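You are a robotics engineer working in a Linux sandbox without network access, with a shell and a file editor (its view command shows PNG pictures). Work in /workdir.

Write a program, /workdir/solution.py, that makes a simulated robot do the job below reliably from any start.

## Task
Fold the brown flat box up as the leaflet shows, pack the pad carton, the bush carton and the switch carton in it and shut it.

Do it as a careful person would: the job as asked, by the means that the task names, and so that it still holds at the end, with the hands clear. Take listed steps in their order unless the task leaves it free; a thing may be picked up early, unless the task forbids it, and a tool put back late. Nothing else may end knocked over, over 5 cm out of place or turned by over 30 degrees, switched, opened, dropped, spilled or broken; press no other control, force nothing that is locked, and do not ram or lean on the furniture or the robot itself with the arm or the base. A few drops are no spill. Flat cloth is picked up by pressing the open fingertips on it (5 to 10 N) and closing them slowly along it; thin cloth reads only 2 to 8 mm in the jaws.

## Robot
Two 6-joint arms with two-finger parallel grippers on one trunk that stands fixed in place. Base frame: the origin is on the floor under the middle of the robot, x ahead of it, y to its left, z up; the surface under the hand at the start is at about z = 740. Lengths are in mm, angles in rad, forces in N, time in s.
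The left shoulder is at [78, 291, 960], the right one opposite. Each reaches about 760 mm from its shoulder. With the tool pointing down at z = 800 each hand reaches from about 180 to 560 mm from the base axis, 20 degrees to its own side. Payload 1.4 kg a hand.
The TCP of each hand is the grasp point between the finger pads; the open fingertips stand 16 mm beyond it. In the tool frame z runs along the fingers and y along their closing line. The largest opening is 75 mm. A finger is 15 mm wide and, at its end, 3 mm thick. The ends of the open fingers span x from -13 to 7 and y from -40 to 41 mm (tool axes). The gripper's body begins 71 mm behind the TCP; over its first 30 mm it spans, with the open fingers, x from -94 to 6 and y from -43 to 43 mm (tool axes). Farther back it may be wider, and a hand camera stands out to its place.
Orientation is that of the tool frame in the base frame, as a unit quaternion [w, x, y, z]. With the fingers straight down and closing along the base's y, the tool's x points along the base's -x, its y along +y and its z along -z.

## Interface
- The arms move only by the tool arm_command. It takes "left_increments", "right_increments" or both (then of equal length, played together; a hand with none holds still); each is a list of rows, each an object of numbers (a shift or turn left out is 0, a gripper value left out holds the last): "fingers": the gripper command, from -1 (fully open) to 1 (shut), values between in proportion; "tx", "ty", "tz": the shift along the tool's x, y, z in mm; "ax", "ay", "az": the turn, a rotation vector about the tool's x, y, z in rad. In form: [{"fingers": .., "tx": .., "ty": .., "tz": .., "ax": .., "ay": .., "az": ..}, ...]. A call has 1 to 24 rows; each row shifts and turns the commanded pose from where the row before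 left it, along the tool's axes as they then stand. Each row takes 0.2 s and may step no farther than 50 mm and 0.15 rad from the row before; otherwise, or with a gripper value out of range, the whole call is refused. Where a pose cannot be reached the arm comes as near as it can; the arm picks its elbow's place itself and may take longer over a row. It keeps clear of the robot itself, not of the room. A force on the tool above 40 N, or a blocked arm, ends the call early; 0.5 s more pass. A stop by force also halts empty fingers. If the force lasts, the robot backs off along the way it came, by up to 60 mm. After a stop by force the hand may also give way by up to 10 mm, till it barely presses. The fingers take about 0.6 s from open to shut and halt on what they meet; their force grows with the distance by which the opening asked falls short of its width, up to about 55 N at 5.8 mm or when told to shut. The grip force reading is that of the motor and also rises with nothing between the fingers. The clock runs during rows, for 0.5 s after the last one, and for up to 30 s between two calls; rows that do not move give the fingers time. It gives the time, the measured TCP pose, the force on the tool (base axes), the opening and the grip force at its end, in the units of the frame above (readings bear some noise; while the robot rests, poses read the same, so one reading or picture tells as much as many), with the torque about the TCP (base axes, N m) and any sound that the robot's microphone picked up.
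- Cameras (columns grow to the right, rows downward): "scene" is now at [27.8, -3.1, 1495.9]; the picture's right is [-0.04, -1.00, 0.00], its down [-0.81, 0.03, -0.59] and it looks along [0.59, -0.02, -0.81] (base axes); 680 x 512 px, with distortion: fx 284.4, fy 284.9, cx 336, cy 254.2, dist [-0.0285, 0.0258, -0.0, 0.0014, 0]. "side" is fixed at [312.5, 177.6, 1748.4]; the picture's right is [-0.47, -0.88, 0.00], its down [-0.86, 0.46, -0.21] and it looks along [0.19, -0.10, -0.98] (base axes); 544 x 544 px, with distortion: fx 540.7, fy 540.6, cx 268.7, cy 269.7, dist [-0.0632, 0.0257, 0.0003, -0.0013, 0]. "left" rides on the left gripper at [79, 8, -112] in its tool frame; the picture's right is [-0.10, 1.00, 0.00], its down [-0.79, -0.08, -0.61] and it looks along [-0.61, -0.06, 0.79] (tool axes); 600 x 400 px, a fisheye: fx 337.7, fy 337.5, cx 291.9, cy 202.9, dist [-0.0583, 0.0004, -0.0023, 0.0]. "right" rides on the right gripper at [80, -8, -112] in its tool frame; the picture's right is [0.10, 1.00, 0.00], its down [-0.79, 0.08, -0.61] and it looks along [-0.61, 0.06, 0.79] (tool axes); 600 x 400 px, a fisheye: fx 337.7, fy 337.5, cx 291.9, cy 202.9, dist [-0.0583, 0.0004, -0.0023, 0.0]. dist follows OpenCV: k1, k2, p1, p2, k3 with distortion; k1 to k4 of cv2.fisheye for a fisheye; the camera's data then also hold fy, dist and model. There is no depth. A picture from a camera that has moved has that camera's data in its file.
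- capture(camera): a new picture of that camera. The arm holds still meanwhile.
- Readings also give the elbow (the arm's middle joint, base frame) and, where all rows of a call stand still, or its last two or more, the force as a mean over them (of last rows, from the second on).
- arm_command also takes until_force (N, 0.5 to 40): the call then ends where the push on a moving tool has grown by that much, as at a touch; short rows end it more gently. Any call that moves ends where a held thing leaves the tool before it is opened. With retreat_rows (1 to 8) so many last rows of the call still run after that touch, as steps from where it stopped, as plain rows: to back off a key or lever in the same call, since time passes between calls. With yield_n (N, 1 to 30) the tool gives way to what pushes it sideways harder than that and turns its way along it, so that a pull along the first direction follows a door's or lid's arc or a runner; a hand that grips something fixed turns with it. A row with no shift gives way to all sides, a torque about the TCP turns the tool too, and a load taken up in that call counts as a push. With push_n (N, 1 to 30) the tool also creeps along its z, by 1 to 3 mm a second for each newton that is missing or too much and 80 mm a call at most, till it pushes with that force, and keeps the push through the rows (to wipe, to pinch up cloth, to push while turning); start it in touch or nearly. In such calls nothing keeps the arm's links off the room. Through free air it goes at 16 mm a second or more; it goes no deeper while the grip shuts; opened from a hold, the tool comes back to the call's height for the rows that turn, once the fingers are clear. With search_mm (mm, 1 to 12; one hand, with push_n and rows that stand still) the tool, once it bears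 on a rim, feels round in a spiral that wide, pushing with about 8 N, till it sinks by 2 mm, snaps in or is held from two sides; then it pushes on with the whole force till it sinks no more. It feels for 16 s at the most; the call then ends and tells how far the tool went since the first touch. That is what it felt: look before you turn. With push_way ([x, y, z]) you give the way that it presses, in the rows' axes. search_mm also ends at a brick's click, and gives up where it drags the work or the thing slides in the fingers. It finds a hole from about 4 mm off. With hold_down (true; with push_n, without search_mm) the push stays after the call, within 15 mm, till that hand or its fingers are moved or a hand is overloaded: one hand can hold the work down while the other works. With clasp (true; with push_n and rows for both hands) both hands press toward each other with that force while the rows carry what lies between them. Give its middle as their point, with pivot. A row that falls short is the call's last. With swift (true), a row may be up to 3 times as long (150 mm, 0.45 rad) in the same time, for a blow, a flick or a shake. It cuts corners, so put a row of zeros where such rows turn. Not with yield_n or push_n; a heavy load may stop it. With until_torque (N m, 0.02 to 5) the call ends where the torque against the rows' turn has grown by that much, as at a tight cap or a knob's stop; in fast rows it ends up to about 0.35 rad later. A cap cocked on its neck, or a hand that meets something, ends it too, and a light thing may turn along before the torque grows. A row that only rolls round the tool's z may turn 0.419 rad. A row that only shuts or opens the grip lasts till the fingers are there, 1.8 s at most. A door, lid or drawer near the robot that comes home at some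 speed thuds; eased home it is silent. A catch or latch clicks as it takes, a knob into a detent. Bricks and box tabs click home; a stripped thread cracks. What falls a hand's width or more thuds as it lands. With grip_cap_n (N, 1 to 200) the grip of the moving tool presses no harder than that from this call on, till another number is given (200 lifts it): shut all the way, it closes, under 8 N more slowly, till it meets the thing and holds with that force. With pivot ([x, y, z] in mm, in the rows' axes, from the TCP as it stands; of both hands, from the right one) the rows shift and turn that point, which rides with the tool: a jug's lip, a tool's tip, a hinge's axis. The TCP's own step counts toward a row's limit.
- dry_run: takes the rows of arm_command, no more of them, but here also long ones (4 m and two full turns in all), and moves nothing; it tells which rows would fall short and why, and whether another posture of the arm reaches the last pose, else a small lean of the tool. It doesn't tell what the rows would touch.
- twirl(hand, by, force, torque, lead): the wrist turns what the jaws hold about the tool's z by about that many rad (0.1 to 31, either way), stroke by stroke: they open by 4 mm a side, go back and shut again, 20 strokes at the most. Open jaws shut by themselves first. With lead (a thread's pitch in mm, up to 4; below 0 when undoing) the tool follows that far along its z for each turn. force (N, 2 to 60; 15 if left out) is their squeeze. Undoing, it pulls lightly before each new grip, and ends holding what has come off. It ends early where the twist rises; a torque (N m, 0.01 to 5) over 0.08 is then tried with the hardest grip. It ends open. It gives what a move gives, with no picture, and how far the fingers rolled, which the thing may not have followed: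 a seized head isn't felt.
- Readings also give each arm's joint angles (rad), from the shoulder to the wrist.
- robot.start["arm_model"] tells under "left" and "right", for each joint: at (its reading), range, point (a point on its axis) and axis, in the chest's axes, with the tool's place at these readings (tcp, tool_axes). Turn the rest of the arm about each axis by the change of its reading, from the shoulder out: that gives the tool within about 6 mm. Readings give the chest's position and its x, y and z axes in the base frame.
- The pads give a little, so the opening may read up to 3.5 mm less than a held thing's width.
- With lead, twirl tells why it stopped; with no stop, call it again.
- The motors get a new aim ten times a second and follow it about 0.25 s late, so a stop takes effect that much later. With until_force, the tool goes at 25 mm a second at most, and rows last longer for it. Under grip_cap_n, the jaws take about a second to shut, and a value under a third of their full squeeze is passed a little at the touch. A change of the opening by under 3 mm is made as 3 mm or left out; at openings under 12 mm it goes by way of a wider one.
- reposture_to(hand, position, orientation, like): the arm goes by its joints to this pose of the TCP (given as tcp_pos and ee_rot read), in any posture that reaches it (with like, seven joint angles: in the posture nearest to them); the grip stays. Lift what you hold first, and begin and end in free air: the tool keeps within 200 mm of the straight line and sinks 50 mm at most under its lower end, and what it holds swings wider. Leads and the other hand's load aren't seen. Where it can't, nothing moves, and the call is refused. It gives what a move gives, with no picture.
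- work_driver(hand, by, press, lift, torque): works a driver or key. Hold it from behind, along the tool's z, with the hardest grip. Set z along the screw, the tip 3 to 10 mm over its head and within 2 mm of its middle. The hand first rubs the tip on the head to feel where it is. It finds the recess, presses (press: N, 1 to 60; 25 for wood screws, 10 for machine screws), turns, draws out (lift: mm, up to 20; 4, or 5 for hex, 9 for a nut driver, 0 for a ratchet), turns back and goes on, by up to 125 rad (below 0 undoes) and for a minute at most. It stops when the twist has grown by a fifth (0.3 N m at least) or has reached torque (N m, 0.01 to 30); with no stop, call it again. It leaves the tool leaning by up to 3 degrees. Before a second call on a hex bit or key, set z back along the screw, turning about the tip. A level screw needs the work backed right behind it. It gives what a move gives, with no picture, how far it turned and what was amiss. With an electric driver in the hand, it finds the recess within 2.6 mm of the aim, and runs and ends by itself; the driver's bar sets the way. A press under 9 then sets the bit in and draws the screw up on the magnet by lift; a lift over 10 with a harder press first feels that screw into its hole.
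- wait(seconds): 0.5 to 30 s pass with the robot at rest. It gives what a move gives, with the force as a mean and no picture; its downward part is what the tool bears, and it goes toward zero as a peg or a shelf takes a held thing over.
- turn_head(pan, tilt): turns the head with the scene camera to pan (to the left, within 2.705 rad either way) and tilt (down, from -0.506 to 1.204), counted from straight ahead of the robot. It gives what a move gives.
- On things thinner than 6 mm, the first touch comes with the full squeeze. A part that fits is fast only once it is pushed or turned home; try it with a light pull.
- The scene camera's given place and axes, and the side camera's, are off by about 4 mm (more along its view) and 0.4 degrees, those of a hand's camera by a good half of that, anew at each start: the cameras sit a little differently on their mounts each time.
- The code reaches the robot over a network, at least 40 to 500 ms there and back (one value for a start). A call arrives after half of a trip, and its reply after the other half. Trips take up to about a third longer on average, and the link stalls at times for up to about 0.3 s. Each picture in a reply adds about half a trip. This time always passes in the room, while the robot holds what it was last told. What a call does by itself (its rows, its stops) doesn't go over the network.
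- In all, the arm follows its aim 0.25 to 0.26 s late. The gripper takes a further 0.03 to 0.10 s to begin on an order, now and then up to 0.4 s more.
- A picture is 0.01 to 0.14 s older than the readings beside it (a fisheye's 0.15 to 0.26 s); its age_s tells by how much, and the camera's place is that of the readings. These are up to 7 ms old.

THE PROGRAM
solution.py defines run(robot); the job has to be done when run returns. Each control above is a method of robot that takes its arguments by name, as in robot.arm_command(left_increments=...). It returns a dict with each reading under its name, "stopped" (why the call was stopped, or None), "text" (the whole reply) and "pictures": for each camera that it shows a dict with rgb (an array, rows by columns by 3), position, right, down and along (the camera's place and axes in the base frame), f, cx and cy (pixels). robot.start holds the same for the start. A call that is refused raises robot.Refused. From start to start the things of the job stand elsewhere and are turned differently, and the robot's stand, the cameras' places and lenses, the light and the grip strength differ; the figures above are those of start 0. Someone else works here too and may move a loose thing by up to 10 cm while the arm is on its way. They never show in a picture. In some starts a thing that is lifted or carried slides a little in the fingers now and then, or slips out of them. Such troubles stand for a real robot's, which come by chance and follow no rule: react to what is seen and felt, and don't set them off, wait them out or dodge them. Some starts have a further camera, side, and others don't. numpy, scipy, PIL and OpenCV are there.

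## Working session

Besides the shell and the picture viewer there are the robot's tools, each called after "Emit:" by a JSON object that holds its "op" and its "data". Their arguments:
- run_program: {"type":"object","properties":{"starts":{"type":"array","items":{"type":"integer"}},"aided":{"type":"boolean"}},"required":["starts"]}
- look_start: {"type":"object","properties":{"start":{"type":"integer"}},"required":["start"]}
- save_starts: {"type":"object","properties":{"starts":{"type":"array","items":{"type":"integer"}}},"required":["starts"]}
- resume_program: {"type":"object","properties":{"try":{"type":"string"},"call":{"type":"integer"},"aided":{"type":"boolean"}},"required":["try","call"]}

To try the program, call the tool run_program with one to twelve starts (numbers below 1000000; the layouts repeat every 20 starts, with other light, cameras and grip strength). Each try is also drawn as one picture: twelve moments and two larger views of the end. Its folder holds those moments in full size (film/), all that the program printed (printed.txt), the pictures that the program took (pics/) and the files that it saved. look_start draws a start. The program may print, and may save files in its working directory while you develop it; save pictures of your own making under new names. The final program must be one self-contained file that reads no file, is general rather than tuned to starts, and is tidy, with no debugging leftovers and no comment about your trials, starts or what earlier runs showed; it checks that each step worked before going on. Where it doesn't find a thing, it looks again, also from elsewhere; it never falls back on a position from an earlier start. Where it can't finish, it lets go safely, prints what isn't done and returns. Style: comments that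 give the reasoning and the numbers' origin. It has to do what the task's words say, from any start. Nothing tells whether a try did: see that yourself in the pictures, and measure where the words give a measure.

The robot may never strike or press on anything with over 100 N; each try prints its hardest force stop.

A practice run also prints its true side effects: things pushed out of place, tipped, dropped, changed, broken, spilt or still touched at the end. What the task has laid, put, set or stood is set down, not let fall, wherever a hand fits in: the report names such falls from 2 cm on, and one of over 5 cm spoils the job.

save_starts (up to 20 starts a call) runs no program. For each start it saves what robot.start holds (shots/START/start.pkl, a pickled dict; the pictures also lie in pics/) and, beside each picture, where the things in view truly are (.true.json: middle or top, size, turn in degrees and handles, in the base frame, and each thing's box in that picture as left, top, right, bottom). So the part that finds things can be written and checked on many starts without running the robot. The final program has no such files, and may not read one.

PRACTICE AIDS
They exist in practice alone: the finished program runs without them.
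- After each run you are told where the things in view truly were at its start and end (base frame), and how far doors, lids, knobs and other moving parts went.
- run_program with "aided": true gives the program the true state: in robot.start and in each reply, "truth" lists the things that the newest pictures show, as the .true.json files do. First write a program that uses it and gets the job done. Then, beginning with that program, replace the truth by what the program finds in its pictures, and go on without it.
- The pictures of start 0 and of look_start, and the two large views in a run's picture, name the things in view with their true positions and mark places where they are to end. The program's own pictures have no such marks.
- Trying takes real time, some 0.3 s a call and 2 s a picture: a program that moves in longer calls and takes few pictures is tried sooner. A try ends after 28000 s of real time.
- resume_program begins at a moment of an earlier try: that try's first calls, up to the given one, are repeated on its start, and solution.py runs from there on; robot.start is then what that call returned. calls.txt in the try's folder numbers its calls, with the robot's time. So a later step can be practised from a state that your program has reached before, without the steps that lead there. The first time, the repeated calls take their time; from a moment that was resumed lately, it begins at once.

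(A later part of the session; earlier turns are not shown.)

```bash
cd /workdir; cat dev/s1.py; echo ------; cat dev/s2.py
```

```text
DOWN=hand_axes(-UP,vec(-1,0,0))
def W(c,x,y,z=0):
    sh=c.belief.shape(); return sh.origin+sh.axes@vec(x,y,z)
def hold(c,a,at,axes,force=16):
    c.go(a,Step(at-axes[:,2]*110,axes,opening=0,speed=230),Step(at+UP*12,axes))
    c.go(a,Step(at,axes,speed=30),Step(at,axes,force=-UP*force,speed=60))
    return at,axes
def side_try(c,a,hold_at,sx,y,lean,pitch,cam,H,D,opening=50,stepwise=False,angles=(10,20,30,40)):
    h=c.other(a); sh=c.belief.shape(); out=sh.axes[:,0]*sx; hinge=W(c,101.5*sx,y,1.5); R=50.9
    along=-UP*np.cos(lean*DEG)-out*np.sin(lean*DEG); axes=hand_axes(along,vec(0,cam,0)-out*(out@vec(0,cam,0)))@rot(vec(0,pitch*DEG,0))
    pt=vec(-4*np.sign(pitch),np.sign(axes[:,1]@out)*opening/2,15)
    P=lambda r,t:hinge+r*(out*np.cos(t*DEG)+UP*np.sin(t*DEG))
    e=P(R,0)-UP*1.5
    c.go(a,Step(e+out*10+UP*90,axes,pt,opening,speed=230),Step(e+out*10+UP*12,axes,pt))
    c.look(a)
    def both(*sts):
        c.move({a:sts,h:[Step(*hold_at,force=-UP*16-.4*(s.force*vec(1,1,0)),speed=200) for s in sts]})
        LOG('  tip',(a.where(pt)-hinge)@np.array([out,np.cross(UP,out),UP]).T,'want',(sts[-1].at-hinge)@np.array([out,np.cross(UP,out),UP]).T,'F',a.felt@np.array([out,np.cross(UP,out),UP]).T,c.robot.say())
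    both(Step(e+out*8,axes,pt,force=-UP*3,speed=30))
    both(Step(e,axes,pt,force=-UP*D-out*(H+D*.5),speed=20))
    sts=[]
    for t in angles:
        T=.33*DEG*min(t,.365*t+10.8)/.051; radial=out*np.cos(t*DEG)+UP*np.sin(t*DEG); tang=-out*np.sin(t*DEG)+UP*np.cos(t*DEG)
        sts.append(Step(P(R,t)-UP*1.5,axes,pt,force=-radial*H*(1-t/100)+tang*T,speed=200))
    if stepwise:
        for s in sts: both(s)
    else: both(*sts)
    return axes,pt,P,out,both
def press_axes(a,at,roll=0):
    r=np.linalg.norm((at-a.foot)[:2]); return easy_axes(a,at,np.clip((r-430)/4.3,0,30),roll)
def drag(c,goal,spots,force=9):
    start=c.belief.mean[:3].copy(); change=goal-start; change[2]=wrap(change[2])
    def at(a,s): p=start+change*s; return vec(p[0],p[1],TABLE+CARD)+rot(UP*p[2])@vec(*spots[a],0)
    st=lambda a,s,h=0,**k:Step(at(a,s)+UP*h,press_axes(a,at(a,s),30),**k)
    c.move({a:[st(a,0,120,opening=0,speed=230),st(a,0,12)] for a in spots})
    n=int(max(np.linalg.norm(at(a,1)-at(a,0)) for a in spots)/12)+1
    P={}
    for a in spots:
        P[a]=[st(a,0,speed=30),st(a,0,force=-UP*force,speed=60)]
        for i in range(1,n+1): P[a].append(st(a,i/n,force=force*(.72*unit(at(a,i/n)-at(a,(i-1)/n))-UP),speed=70))
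        P[a]+=[st(a,1,force=-UP*force),st(a,1,0,speed=60),st(a,1,15,speed=60),st(a,1,130)]
    c.move(P); c.belief.mean[:3]=start+change; c.belief.shaken(10,3)
def park(c,*arms): c.move({a:[Step(vec(300,420*a.side,950),DOWN,speed=230)] for a in arms or c.arms})
class Fold:
    # a crease seen from its end: place(r, angle), with the stiffness of the crease
    def __init__(s,c,x,y,out,k):
        s.c,s.xy,s.o,s.k=c,(x,y),vec(*out,0),k; s.refresh()
    def refresh(s):
        s.hinge=W(s.c,*s.xy,1.5); s.out=s.c.belief.shape().axes@s.o; s.M=np.array([s.out,np.cross(UP,s.out),UP]).T
    def rad(s,t): return s.out*np.cos(t*DEG)+UP*np.sin(t*DEG)
    def tan(s,t): return s.rad(t+90)
    def at(s,r,t): return s.hinge+r*s.rad(t)-1.5*s.tan(t)
    def T(s,t): return s.k*DEG*min(t,.365*t+10.8)*1000
    def axes(s,lean,cam,pitch=0):
        return hand_axes(-UP*np.cos(lean*DEG)-s.out*np.sin(lean*DEG),cam-s.out*(s.out@cam))@rot(vec(0,pitch*DEG,0))
    def pad(s,axes,opening,x=0): return vec(x,np.sign(axes[:,1]@s.out)*opening/2,15)
    def say(s,a,pt,*w): LOG('  ',*w,(a.where(pt)-s.hinge)@s.M,'F',a.felt@s.M,s.c.robot.say())
def approach(c,a,f,axes,pt,op,R,D,H,gap=6):
    e=f.at(R,0); c.go(a,Step(e+f.out*gap+UP*70,axes,pt,op,speed=230),Step(e+f.out*gap+UP*12,axes,pt))
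    c.belief.shaken(3,1); c.look(a); f.refresh(); e=f.at(R,0)
    c.go(a,Step(e+f.out*gap-UP,axes,pt,force=-UP*4,speed=25)); dz=(a.where(pt)-e)[2]; f.hinge=f.hinge+UP*dz; e=f.at(R,0); f.say(a,pt,'touch dz %.1f'%dz)
    c.go(a,Step(e+f.out*gap,axes,pt,force=-UP*D-f.out*2,speed=25),Step(e,axes,pt,force=-UP*D-f.out*(H+D*.4),speed=20)); f.say(a,pt,'in')
def unhold(c,a,ha): c.go(a,Step(*ha,speed=60),Step(ha[0]+UP*15,ha[1],speed=60),Step(ha[0]-ha[1][:,2]*110,ha[1]))
def eased(a,at,axes,pt=TIP,margin=.15):
    # tilt the hand away from its foot until the pose is well in reach
    away=unit((at-a.foot)*(1,1,0))
    for t in range(0,60,4):
        ax=rot(np.cross(away,UP)*t*DEG)@axes; e=a.error(a.goal_joints)
        if a.solve(at-ax@pt-e[:3],rot(-e[3:])@ax)[1]>margin: return ax
    return axes
def hold(c,a,at,axes,force=16):
    up=at-axes[:,2]*90
    c.go(a,Step(up,eased(a,up,axes),opening=0,speed=230),Step(at+UP*12,axes))
    c.go(a,Step(at,axes,speed=30),Step(at,axes,force=-UP*force,speed=60))
    return at,axes
def unhold(c,a,ha):
    up=ha[0]-ha[1][:,2]*90; c.go(a,Step(*ha,speed=60),Step(ha[0]+UP*15,ha[1],speed=60),Step(up,eased(a,up,ha[1])))
def lowest_corner(axes,op):
    P=np.array([(x,s*(op/2+t),16) for x in(-5,7) for t in(0,2.5) for s in(1,-1)]); return P[(P@axes[2]).argmin()]
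def touch(c,a,at,axes,pt,op):
    c.go(a,Step(at+UP*4,axes,pt,speed=40),Step(at-UP*2,axes,pt,force=-UP*2,speed=20))
    low=lowest_corner(axes,op); z=a.where(low)[2]-TABLE; lag=(a.where(pt)-at)[2]+2
    J=a.errors(a.joints); J=(J[:3]-skew(a.pose()[1]@low)@J[3:])[2:]
    if 'Off' not in globals(): c.belief.measure(ARMS[a.name],J,J@c.belief.mean[ARMS[a.name]]-z-.05*a.felt[2],.4)
    LOG('   touch z %.1f lag %.1f F %s -> %.1f'%(z,lag,a.felt,a.where(low)[2]-TABLE))
def approach(c,a,f,axes,pt,op,R,D,H,gap=6):
    dz=((pt-lowest_corner(axes,op))@axes[2])*UP
    e=f.at(R,0); c.go(a,Step(e+f.out*gap+UP*70,axes,pt,op,speed=230),Step(e+f.out*gap+UP*12,axes,pt))
    c.belief.shaken(3,1); c.look(a); f.refresh(); e=f.at(R,0)+dz
    touch(c,a,e+f.out*gap,axes,pt,op)
    c.go(a,Step(e+f.out*gap+UP*4,axes,pt,speed=30),Step(e+f.out*3,axes,pt,force=-UP*D,speed=20),Step(e,axes,pt,force=-UP*D-f.out*(H+D*.8),speed=20)); f.say(a,pt,'in')
def hover(c,a,at,axes):
    up=at-axes[:,2]*90; c.go(a,Step(up,eased(a,up,axes),opening=0,speed=230),Step(at+UP*8,axes))
def press(c,a,at,axes,force): c.go(a,Step(at,axes,speed=30),Step(at,axes,force=-UP*force,speed=60)); return at,axes
def meet(c,a,f,axes,pt,op,R,gap=6,nudge=3):
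    dz=((pt-lowest_corner(axes,op))@axes[2])*UP
    e=f.at(R,0); c.go(a,Step(e+f.out*gap+UP*70,axes,pt,op,speed=230),Step(e+f.out*gap+UP*12,axes,pt))
    c.belief.shaken(3,1); c.look(a); f.refresh(); e=f.at(R,0)+dz
    touch(c,a,e+f.out*gap,axes,pt,op)
    c.go(a,Step(e+f.out*gap+UP*4,axes,pt,speed=30),Step(e+f.out*gap+UP*1,axes,pt,speed=20),Step(e-f.out*nudge+UP*.7,axes,pt,speed=25)); f.say(a,pt,'nudged')
    c.go(a,Step(e-f.out*nudge,axes,pt,force=-UP*2,speed=25)); f.say(a,pt,'down')
    shift=(a.where(pt)-e)*(1,1,0); c.belief.mean[:2]+=(f.out*(shift@f.out))[:2]; f.hinge=f.hinge+shift+dz
def drag(c,goal,spots,force=9):
    start=c.belief.mean[:3].copy(); change=goal-start; change[2]=wrap(change[2])
    def at(a,s): p=start+change*s; return vec(p[0],p[1],TABLE+CARD)+rot(UP*p[2])@vec(*spots[a],0)
    st=lambda a,s,h=0,o=ZERO,**k:Step(at(a,s)+UP*h+o,press_axes(a,at(a,s),30),**k)
    c.move({a:[st(a,0,100,opening=0,speed=230),st(a,0,12),st(a,0,speed=30),st(a,0,force=-UP*force,speed=60)] for a in spots})
    off={a:(a.where()-at(a,0))*(1,1,0) for a in spots}
    n=int(max(np.linalg.norm(at(a,1)-at(a,0)) for a in spots)/12)+1
    pull={a:.35*force*unit(at(a,1)-at(a,1-1/n)+1e-6) for a in spots}
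    c.move({a:[st(a,i/n,o=off[a],force=.35*force*unit(at(a,i/n)-at(a,(i-1)/n)+1e-6)-UP*force,speed=70) for i in range(1,n+1)] for a in spots})
    for k in range(4):
        err={a:(at(a,1)+off[a]-a.where())*(1,1,0) for a in spots}; LOG('   drag',*err.values())
        if max(map(np.linalg.norm,err.values()))<4: break
        for a in spots: pull[a]=pull[a]+err[a]/8
        c.move({a:[st(a,1,o=off[a],force=pull[a]-UP*force,speed=20)] for a in spots})
    o={a:off[a]-err[a] for a in spots}
    c.move({a:[st(a,1,o=o[a],force=-UP*force),st(a,1,o=o[a],speed=60),st(a,1,15,o=o[a],speed=60),st(a,1,130)] for a in spots}); c.belief.mean[:3]=start+change; c.belief.shaken(10,3)
------
if 'Off' not in globals(): exec(open('/workdir/dev/h.py').read())
exec(open('/workdir/dev/s1.py').read())
ON='Off' not in globals()
def sync(c,*ks):
    for k in ks:
        if k in c.robot.angles(): c.belief.expect(k,c.robot.angles()[k],2)
def bel(c): return 'belief %s '%np.r_[c.belief.mean[:2],c.belief.mean[2]/DEG]+' '.join('%s=%.0f'%(nm(k),c.belief.angle(k)) for k in CREASES if abs(c.belief.angle(k))>2)
def stance(a,yaw,pitch):
    return hand_axes(-UP,rot(UP*yaw*DEG)@vec(1,0,0))@rot(vec(0,pitch*DEG,0))
def hover(c,a,at,axes,op=0,pt=TIP):
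    up=at-axes[:,2]*90; c.go(a,Step(up,eased(a,up,axes,pt),pt,opening=op,speed=230),Step(at+UP*8,axes,pt))
def press(c,a,at,axes,force,pt=TIP): c.go(a,Step(at,axes,pt,speed=30),Step(at,axes,pt,force=-UP*force,speed=60)); return at,axes
def low_pt(axes,op,side):
    x=7 if axes[2,0]<0 else -5
    return vec(x,side*op/2,16)
def sweep(c,a,f,axes,pt,ts,where,force,extra=0.,tol=3,log=True):
    # follows an arc; what the tip lags is made up by more force along the arc
    for t in ts:
        for k in range(4):
            c.go(a,Step(where(t),axes,pt,force=force(t)+extra*f.tan(t),speed=120))
            err=where(t)-a.where(pt); lag=err@f.tan(t)
            if log: LOG('   t',t,'x %.1f lag %.1f rad %.1f side %.1f'%(extra,lag,-err@f.rad(t),err@f.M[:,1]),c.robot.say())
            extra+=.8*lag/a.give(f.tan(t),pt)
            if lag<(tol if t==ts[-1] else 2.5*tol): break
    return extra
def stand(c,R,x,y,yaw,pitch,op=50):
    at=W(c,x,y,3); hx=stance(R,yaw,pitch); hp=low_pt(hx,0,0); hover(c,R,at,hx,op,hp); return at,hx,hp
def bear(c,R,h,force=17,side=ZERO):
    c.go(R,Step(*h,speed=30),Step(*h,force=-UP*force+side,speed=60))
def leave(c,R,h):
    at,hx,hp=h; up=at-hx[:,2]*90; c.go(R,Step(*h,speed=60),Step(at+UP*15,hx,hp,speed=60),Step(up,eased(R,up,hx,hp),hp))
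def overfold(c,L,f,axes,pt,top,r=30):
    x=sweep(c,L,f,axes,pt,[t for t in (85,105,122,135) if t<top-6]+[top],lambda t:f.at(r,t),lambda t:f.T(t)/r*f.tan(t)-f.rad(t),-.5,tol=2)
    rest=.635*(top-17)
    c.go(L,*[Step(f.at(r+1,t),axes,pt,force=f.T(top)/r*f.tan(t)*max(0,t-rest-5)/(top-rest),speed=100) for t in np.linspace(top-15,rest-15,5)])
def ear(c,a,sx,sy,top=157,pitch=-30,quiet=True,lean=12,log=True):
    key=('ear',sx,sy); sh=c.belief.shape(); u=sh.axes[:,1]*sy; w=-sh.axes[:,0]*sx
    w,v=w*np.cos(lean*DEG)+UP*np.sin(lean*DEG),UP*np.cos(lean*DEG)-w*np.sin(lean*DEG); h=W(c,101.5*sx,68*sy,1.5)+v*41
    axes=hand_axes(-v,u)@rot(vec(0,pitch*DEG,0)); s=np.sign(axes[:,1]@w)
    def S(A,B,op,F=(0,0),z=0,**k): return Step(h+A*u+B*w+UP*z,axes,vec(-22,s*op/2,-6),op,force=F[0]*u+F[1]*w,**k)
    def go(n,*sts):
        c.go(a,*sts)
        if log and (n=='pinch' or not quiet): d=a.where(sts[-1].point)-h; LOG('  ',n,vec(d@u,d@w,d@v),'op %.1f'%a.opening,'F',vec(a.felt@u,a.felt@w,a.felt@v),c.robot.say())
    o,R=sh.frames[key]; b0=min((o+R@vec(x*sx,y*sy,-1.5)-h)@w for x,y in((150,110),(110,127)))-14
    top_=S(45,b0,6,z=55,speed=230); top_.axes=eased(a,top_.at,axes,top_.point)
    go('down',top_,S(45,b0,6,z=2,speed=100))
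    go('in',S(44,10,6,(0,.8),speed=80),S(33,30,30,(-.8,.8),speed=80),S(18,42,54,(-1.2,.5),speed=100))
    go('round',S(0,46,56,(-1.3,0),speed=100),S(-30,43,54,(-1.4,-.5),speed=100),S(-56,42,47,(-.7,0),speed=100))
    op=3+59*np.sin(top*DEG)
    go('pinch',S(-56,op-2,op,speed=40),S(-56,op-2,op))
    top_=S(-52,67,75,z=55,speed=230); top_.axes=eased(a,top_.at,axes,top_.point)
    go('back',S(-56,47,50,speed=40),S(-52,67,75,speed=40),S(-52,67,75),S(-52,67,75,z=20,speed=100),top_)
def flick(c,L,f,axes,op,r,H,ts,holder,rest,log=True):
    pt=low_pt(axes,op,np.sign(axes[:,1]@f.out))
    if abs(axes[2,0])<.05: pt[0]=1
    dz=((pt-lowest_corner(axes,op))@axes[2])*UP; e=f.at(r,0)+f.out*6; up=e+UP*70
    c.go(L,Step(up,eased(L,up,axes,pt),pt,op,speed=230),Step(e+UP*12,axes,pt)); c.belief.shaken(3,1); c.look(L); f.refresh(); e=f.at(r,0)+dz
    touch(c,L,e+f.out*5,axes,pt,op); holder()
    c.go(L,Step(e,axes,pt,force=-f.out*min(H+1,5)-UP*3,speed=20),Step(e-UP*2,axes,pt,force=-f.out*min(H,4)-UP*5,speed=20),Step(e,axes,pt,force=-f.out*H-UP*2,speed=20)); f.say(L,pt,'H')
    top=ts[-1]; sweep(c,L,f,axes,pt,ts,lambda t:f.at(r,t),lambda t:-f.rad(t)*H+f.tan(t)*f.T(t)/r,1.,log=log)
    c.go(L,*[Step(f.at(r,t),axes,pt,force=-f.rad(t)*h+f.tan(t)*f.T(top)/r*(t-rest)/(top-rest),speed=200) for t,h in (((top+rest)/2,H*.7),(rest,H*.3))],Step(f.at(r+8,rest),axes,pt,speed=60)); f.say(L,pt,'down')
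    return pt
def roll(c,L,f,cam,log=True):
    def S(u,z,lean,op,Fu=0,Fz=0,speed=100):
        axes=f.axes(lean,cam); return Step(f.hinge+u*f.out+z*UP,axes,vec(0,-np.sign(axes[:,1]@f.out)*op/2,15),op,Fu*f.out+Fz*UP,speed)
    def go(*sts,**k):
        c.go(L,*sts,**k); e=L.where(sts[-1].point)-sts[-1].at
        if log: LOG('  ',((sts[-1].at-f.hinge)@f.M)[::2],'err',e@f.M,'op %.1f'%L.opening,'F',L.felt@f.M,c.robot.say())
    go(S(100,65,10,40),S(125,50,36,4,speed=150),S(122,6.5,36,4))
    go(S(94,7,36,4,speed=60),S(64,18,36,4,-1,1.5))
    go(S(38,29,36,4,-2,2.5))
    go(S(20,40,36,4,-3,1.5),S(2,43,36,4,-3.7,0))
    go(S(0,58,36,4,-3,0),S(-14,68,36,20,-2,-.5))
    go(S(-32,66,30,42,-1.5,-2.5))
    go(S(-37,55,24,44,0,-4))
    go(S(-35,40,14,39,0,-4.5))
    go(S(-25,27,6,28,0,-3))
    go(S(-15,22,0,17,0,-2))
    go(S(-8.8,21,0,10,0,-1))
    st=S(-8.8,21,0,10,0,-1); st.opening=0; go(st,st,st,grip_cap_n=25)
    st=S(-18.6,21,0,30); go(st,st)
    go(S(-18.6,90,0,30))
def comply(a,pt):
    _,axes,_,J=a.chain(a.joints); J=J[:3]-skew(axes@pt)@J[3:]; return (J/STIFFNESS)@J.T/1000
class Track:
    def __init__(s,c,a,f,log=True): s.c,s.a,s.f,s.log=c,a,f,log; s.x=ZERO
    def __call__(s,*sts,tol=5,n=2,**k):
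        c,a,f=s.c,s.a,s.f
        for i in range(n):
            c.go(a,*[Step(t.at,t.axes,t.point,t.opening,(ZERO if t.force is None else t.force)+s.x,t.speed) for t in sts],**k); sts=sts[-1:]; t=sts[0]
            err=t.at-a.where(t.point)
            if s.log: LOG('  ',((t.at-f.hinge)@f.M)[::2].round(),'lag',err@f.M,'x',(s.x@f.M)[::2],'op %.1f'%a.opening,'F',(a.felt@f.M)[::2].round(),c.robot.say())
            s.x=s.x+.7*np.linalg.solve(comply(a,t.point)+np.eye(3),err)
            if np.linalg.norm(err)<tol: break
def roll(c,L,f,cam,t0,log=True):
    def S(u,z,lean,op,Fu=0,Fz=0,speed=100):
        axes=f.axes(lean,cam); return Step(f.hinge+u*f.out+z*UP,axes,vec(0,-np.sign(axes[:,1]@f.out)*op/2,15),op,Fu*f.out+Fz*UP,speed)
    def E(t,d,F,gap=0):
        # the edge on the back of the shut fingers, d above their end
        return S(106*np.cos(t*DEG)-d*np.sin(20*DEG)+8+gap,106*np.sin(t*DEG)-d*np.cos(20*DEG),20,4,-F*np.sin(t*DEG),F*np.cos(t*DEG))
    c.go(L,S(112,80,10,40),E(t0+20,22,0,30),E(t0,22,0,10))
    go=Track(c,L,f,log)
    go(E(t0,22,0),E(35,22,.8),E(50,22,1.3))
    go(E(65,22,1.5),E(80,22,1.6),S(0,84,20,4,-2))
    go(S(-10,84,20,44,-4,-1))
    go(S(-20,75,20,44,-3,-2.5))
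    go(S(-24,63,20,40,-1,-5)); go.x=ZERO
    go(S(-23,52,20,34,0,-8),tol=3,n=3); go.x=ZERO
    go(S(-20,61,20,32,0,-3),tol=3); go.x=ZERO
    go(S(-22,52,20,33,0,-7),tol=3)
    go(S(-27,44,16,34,0,-7))
    go(S(-27,34,10,32,0,-5))
    go.x=ZERO
    go(S(-22,26,4,25,0,-4),n=1); go.x=ZERO
    go(S(-15,21,0,17,0,-3),n=1); go.x=ZERO
    st=S(-8.8,18,0,10,0,-1); st.opening=0; go(st,st,st,grip_cap_n=200,n=1); go.x=ZERO
    st=S(-18.6,21,0,30); go(st,st,n=1); go.x=ZERO
    go(S(-18.6,90,0,30),n=1)
def raise_side(c,L,f,axes,pt,t0,top):
    d=min(12,f.at(51,t0)[2]-TABLE-1.5)
    where=lambda t:f.at(51,t)+axes[:,2]*np.interp(t,(25,70),(d,14))
    def force(t):
        eps=25-max(0,t-30)*.4
        return max(f.T(t),80)/51/np.sin((t+eps)*DEG)*f.rad(180-eps)
    c.go(L,Step(where(t0)+f.out*7,axes,pt,speed=40),Step(where(t0),axes,pt,force=force(t0),speed=40)); f.say(L,pt,'on')
    sweep(c,L,f,axes,pt,(30,45,60),where,force,.5,log=False)
    f.k=.17; overfold(c,L,f,axes,pt,top); c.go(L,Step(f.at(35,70)+f.out*5+UP*50,axes,pt))
def side(c,sx,top=154):
    L,R=c.arms; key=('side',sx)
    h=stand(c,R,-40*sx,47,110 if sx<0 else 95,16)
    f=Fold(c,101.5*sx,-28,(sx,0),.24); axes=f.axes(6,vec(0,1,0),-30)
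    pt=flick(c,L,f,axes,50,50.9,6,(8,18,28,36),lambda:bear(c,R,h,17,f.out*1.5),11,log=False)
    if ON and c.robot.angles()[key]<6: raise SystemExit
    raise_side(c,L,f,axes,pt,11,top); leave(c,R,h)
    c.belief.expect(key,85,12); c.belief.shaken(6,1.5)
    for sy in(1,-1): c.belief.expect(('ear',sx,sy),-8,8)
    LOG(c.look(L)[1],c.look(R)[1],bel(c),c.robot.say())
def roll2(c,L,f,cam,log=True):
    def S(u,z,lean,op,Fu=0,Fz=0,speed=100):
        axes=f.axes(lean,cam); return Step(f.hinge+u*f.out+z*UP,axes,vec(0,-np.sign(axes[:,1]@f.out)*op/2,15),op,Fu*f.out+Fz*UP,speed)
    c.go(L,S(45,130,10,54,speed=230),S(30,85,20,54))
    go=Track(c,L,f,log)
    go(S(10,70,20,54),S(-8,64,20,54,-.7,-1),S(-23,55,20,52,0,-2))
    go(S(-33,47,18,42,0,-3))
    go(S(-31,35,12,34,0,-3))
    go(S(-23,25,5,25,0,-2.5)); go.x=ZERO
    go(S(-15,21,0,17,0,-2),n=1); go.x=ZERO
    st=S(-8.8,20,0,10,0,-1); st.opening=0; go(st,st,st,n=1,grip_cap_n=200); go.x=ZERO
    st=S(-18.6,21,0,30); go(st,st,n=1); go.x=ZERO
    go(S(-18.6,90,0,30),n=1)
def polar(f,p):
    u,_,z=(p-f.hinge)@f.M; r=np.hypot(u,z); return r,(np.arctan2(z,u)+np.arcsin(1.5/r))/DEG%360
def overfold(c,L,f,axes,pt,top,r=33,hold=0,log=True,start=85):
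    x=ZERO; t=start
    for k in range(14):
        T=100+10*max(0,t-136); F=f.tan(t)*(T/r+x[1])+f.rad(t)*x[0]+f.M[:,1]*x[2]
        c.go(L,Step(f.at(r,t),axes,pt,force=F,speed=100))
        B=np.array([f.rad(t),f.tan(t),f.M[:,1]]); err=B@(f.at(r,t)-L.where(pt)); rr,tt=polar(f,L.where(pt))
        if log: LOG('   t %.0f is %.0f r %.0f'%(t,tt,rr),'x',x,'err',err,c.robot.say())
        x=x+.7*np.linalg.solve(B@comply(L,pt)@B.T+np.eye(3),err)*(.7,1 if t<136 else 2,.5)
        if tt>top-1.5: break
        t=min(top+1,tt+(20 if tt<120 else 8))
    if hold: c.pause(hold); LOG('   held',c.robot.say())
    rest=.635*(top-17)
    c.go(L,*[Step(f.at(r+1,t),axes,pt,force=100/r*f.tan(t)*max(0,t-rest-5)/(top-rest),speed=100) for t in np.linspace(top-15,rest-15,5)])
def servo(c,L,f,axes,pt,t,at,force,x,gain=(.7,.7,.5),log=True):
    B=np.array([f.rad(t),f.tan(t),f.M[:,1]])
    c.go(L,Step(at,axes,pt,force=force+x@B,speed=120)); err=B@(at-L.where(pt)); rr,tt=polar(f,L.where(pt))
    if log: LOG('   t %.0f is %.0f r %.0f'%(t,(tt+90)%360-90,rr),'x',x,'err',err,'F',(B@L.felt).round(),c.robot.say())
    return x+gain*err/np.diag(B@comply(L,pt)@B.T),err,(tt+90)%360-90
def flick(c,L,f,axes,op,r,H,ts,holder,rest,log=True):
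    pt=low_pt(axes,op,np.sign(axes[:,1]@f.out))
    if abs(axes[2,0])<.05: pt[0]=1
    dz=((pt-lowest_corner(axes,op))@axes[2])*UP; e=f.at(r,0)+f.out*6; up=e+UP*70
    c.go(L,Step(up,eased(L,up,axes,pt),pt,op,speed=230),Step(e+UP*12,axes,pt)); c.belief.shaken(3,1); c.look(L); f.refresh(); e=f.at(r,0)+dz
    touch(c,L,e+f.out*5,axes,pt,op); holder()
    c.go(L,Step(e,axes,pt,force=-f.out*min(H+1,5)-UP*3,speed=20),Step(e-UP*2,axes,pt,force=-f.out*min(H,4)-UP*5,speed=20),Step(e,axes,pt,force=-f.out*H-UP*2,speed=20)); f.say(L,pt,'H')
    top=ts[-1]; x=vec(0,1,0)
    for t in ts:
        for k in range(3):
            x,err,tt=servo(c,L,f,axes,pt,t,f.at(r,t),-f.rad(t)*H+f.tan(t)*f.T(min(t,17 if r<60 else 26))/r,x,(0,.8,.4),log)
            if err[1]<(3 if t==top else 7): break
    c.go(L,*[Step(f.at(r,t),axes,pt,force=-f.rad(t)*h+f.tan(t)*f.T(top)/r*(t-rest)/(top-rest),speed=200) for t,h in (((top+rest)/2,H*.7),(rest,H*.3))],Step(f.at(r+8,rest),axes,pt,speed=60)); f.say(L,pt,'down')
    return pt
def overfold(c,L,f,axes,pt,top,hold=12,log=True):
    x=ZERO; t=80
    for k in range(12):
        r=np.interp(t,(100,135),(31,39)); T=95+11*max(0,t-136)
        x,err,tt=servo(c,L,f,axes,pt,t,f.at(r,t),f.tan(t)*T/r,x,(.5,.7 if t<136 else 1.5,.3),log); x[1]=min(x[1],3.5)
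        if tt>top-1: break
        t=min(top+1,tt+(20 if tt<120 else 8))
    c.pause(hold); LOG('   held',c.robot.say())
    rest=.635*(top-17)
    c.go(L,*[Step(f.at(36,t),axes,pt,force=100/r*f.tan(t)*max(0,t-rest-5)/(top-rest),speed=100) for t in np.linspace(top-15,rest-15,5)])
def side(c,sx,top=148):
    L,R=c.arms; key=('side',sx)
    h=stand(c,R,-40*sx,47,110 if sx<0 else 95,16)
    f=Fold(c,101.5*sx,15 if sx>0 else -25,(sx,0),.33); axes=f.axes(6,vec(0,1,0),-30)
    pt=flick(c,L,f,axes,50,50.9,9 if sx>0 else 7,(10,23,38),lambda:bear(c,R,h,17,f.out*2.5),12,log=sx>0)
    if ON and c.robot.angles()[key]<6: raise SystemExit
    f=Fold(c,101.5*sx,-28,(sx,0),.24); c.go(L,Step(f.at(60,12),axes,pt))
    raise_side(c,L,f,axes,pt,11,top); leave(c,R,h)
    c.belief.expect(key,87,5); c.belief.shaken(6,1.5)
    for sy in(1,-1): c.belief.expect(('ear',sx,sy),-10,10)
    LOG(c.look(L)[1],c.look(R)[1],bel(c),c.robot.say())
def raise_side(c,L,f,axes,pt,t0,top,log=True):
    d=min(12,f.at(51,t0)[2]-TABLE-1.5)
    where=lambda t:f.at(51,t)+axes[:,2]*np.interp(t,(25,70),(d,14))
    def force(t):
        eps=25-max(0,t-30)*.4
        return 90/np.interp(t,(65,80),(51,45))/np.sin((t+eps)*DEG)*f.rad(180-eps)
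    c.go(L,Step(where(t0)+f.out*7,axes,pt,speed=40),Step(where(t0),axes,pt,force=force(t0),speed=40))
    x=vec(0,.5,0)
    for t in(30,48,66,84): x,err,tt=servo(c,L,f,axes,pt,t,where(t),force(t),x,(0,.6,0),log)
    r=np.clip(polar(f,L.where(pt))[0],30,38)
    for t in(102,120,137): x,err,tt=servo(c,L,f,axes,pt,t,f.at(r,t),f.tan(t)*95/r,x*(0,1,0),(0,.6,0),log)
    for T in range(220,660,70):
        t=max(t+.7,tt+1); x,err,tt=servo(c,L,f,axes,pt,t,f.at(r,t),f.tan(tt+12)*T/r,ZERO,log=log)
        if tt>top: break
    c.pause(12); LOG('   held',polar(f,L.where(pt)),c.robot.say())
    c.go(L,Step(f.at(r,t),axes,pt,force=f.tan(t)*100/r),*[Step(f.at(r,t),axes,pt,force=100/r*f.tan(t)*max(0,t-90)/60,speed=100) for t in np.linspace(135,72,5)],Step(f.at(35,70)+f.out*5+UP*50,axes,pt))
def reach_margin(a,at,axes,pt=TIP):
    e=a.error(a.goal_joints); return a.solve(at-axes@pt-e[:3],rot(-e[3:])@axes)[1]
def ear(c,a,sx,sy,top=158,lean=1,r=41,log=True):
    key=('ear',sx,sy); sh=c.belief.shape(); u=sh.axes[:,1]*sy; w=-sh.axes[:,0]*sx
    w,v=w*np.cos(lean*DEG)+UP*np.sin(lean*DEG),UP*np.cos(lean*DEG)-w*np.sin(lean*DEG); h=W(c,101.5*sx,68*sy,1.5)+v*30
    d=lambda t:u*np.cos(t*DEG)+w*np.sin(t*DEG)
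    t0=c.belief.angle(key)
    cands=[]; A=lambda t,s,p:hand_axes(-v,s*d(t))@rot(vec(0,p*DEG,0))
    for s in(1,-1):
        for p in(0,-10,10):
            ts=None
            for t in range(top,int(t0)-10,-8):
                if reach_margin(a,h+r*d(t),A(t,s,p))<.14: break
                ts=t
            if ts is not None: cands.append((max(ts,t0,0)+abs(p)*.5,ts,s,p))
    _,ts,s,p=min(cands); ts=max(ts,t0)
    def S(t,op,z=0,ta=None,F=0,**k): return Step(h+r*d(t)+v*z,A(t if ta is None else ta,s,p),TIP,op,F*d(t+90),**k)
    def go(n,*sts,**k):
        c.go(a,*sts,**k)
        if log: e=a.where()-sts[-1].at; LOG('  ',n,vec(e@u,e@w,e@v),'op %.1f'%a.opening,'F',vec(a.felt@u,a.felt@w,a.felt@v),c.robot.say())
    LOG('  ear',key,'from',t0,'grip at',ts,s,p)
    tm=(t0+ts)/2; op=min(75,40+(ts-t0)*.7)
    up=S(tm,op,70,ts,speed=230); up.axes=eased(a,up.at,up.axes)
    go('down',up,S(tm,op,0,ts,speed=80))
    go('at',S(ts,min(op,30),speed=40),S(ts,16),S(ts,16)); go('grip',S(ts,0),S(ts,0),S(ts,0))
    go('half',*[S(t,0,speed=100) for t in np.linspace(ts,90,8)[1:]])
    go('top',*[S(t,0,speed=100) for t in np.linspace(90,top,6)[1:]])
    rest=.585*(top-17)
    up=S(rest,30,70,speed=230); up.axes=eased(a,up.at,up.axes)
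    go('back',*[S(t,0,speed=100) for t in np.linspace(top,rest,6)[1:]],S(rest,30),S(rest,30),S(rest,30,30,speed=100),up)
def roll(c,L,f,cam,t0,log=True):
    def S(u,z,lean,op,Fu=0,Fz=0,speed=100,side=-1):
        axes=f.axes(lean,cam); return Step(f.hinge+u*f.out+z*UP,axes,vec(0,side*np.sign(axes[:,1]@f.out)*op/2,15),op,Fu*f.out+Fz*UP,speed)
    def O(z,lean,op,Fu,Fz): return S(1.5,z,lean,op,Fu,Fz,60,1)
    def E(t,d,F,gap=0):
        return S(106*np.cos(t*DEG)-d*np.sin(20*DEG)+8+gap,106*np.sin(t*DEG)-d*np.cos(20*DEG),20,4,-F*np.sin(t*DEG),F*np.cos(t*DEG))
    c.go(L,S(112,80,10,40),E(t0+20,22,0,30),E(t0,22,0,10))
    T=Track(c,L,f,log)
    def go(*s,**k): T(*s,n=1,**k); T.x=T.x*(0,0,0)
    go(E(t0,22,0),E(35,22,.8),E(50,22,1.3),E(65,22,1.5),E(80,22,1.6),S(0,84,20,4,-2))
    go(S(-10,84,25,44,-3,-1),S(-20,75,30,46,-3,-3))
    go(S(-24,63,35,44,-1,-5))
    go(S(-23,52,35,38,0,-8))
    def C(lean,op,Fu,Fz,d=31):
        st=S(1.5,52.5,lean,op,Fu,Fz,60,1); st.point=st.point-vec(0,0,d); return st
    go(O(24,37,45,-3,-7),O(24,30,42,-3,-6),O(24,23,39,-4,-5))
    go(O(23,12,34,-5,-4))
    go(O(22,0,29,-6,-3))
    go(C(-8,30,-5,-1))
    go(C(-15,32,-4,0))
    go(C(-15,26,-4,0))
    go(C(-15,21,-4,0))
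    go(C(-15,15,-4,0))
    go(C(-8,12,-4,-2))
    go(C(0,9,-4,-4))
    go(C(0,13,-4,-5))
    go(C(0,16,-4,-5))
    st=S(10,21,0,30,side=1); go(st,st)
    go(S(10,90,0,30,side=1))
```

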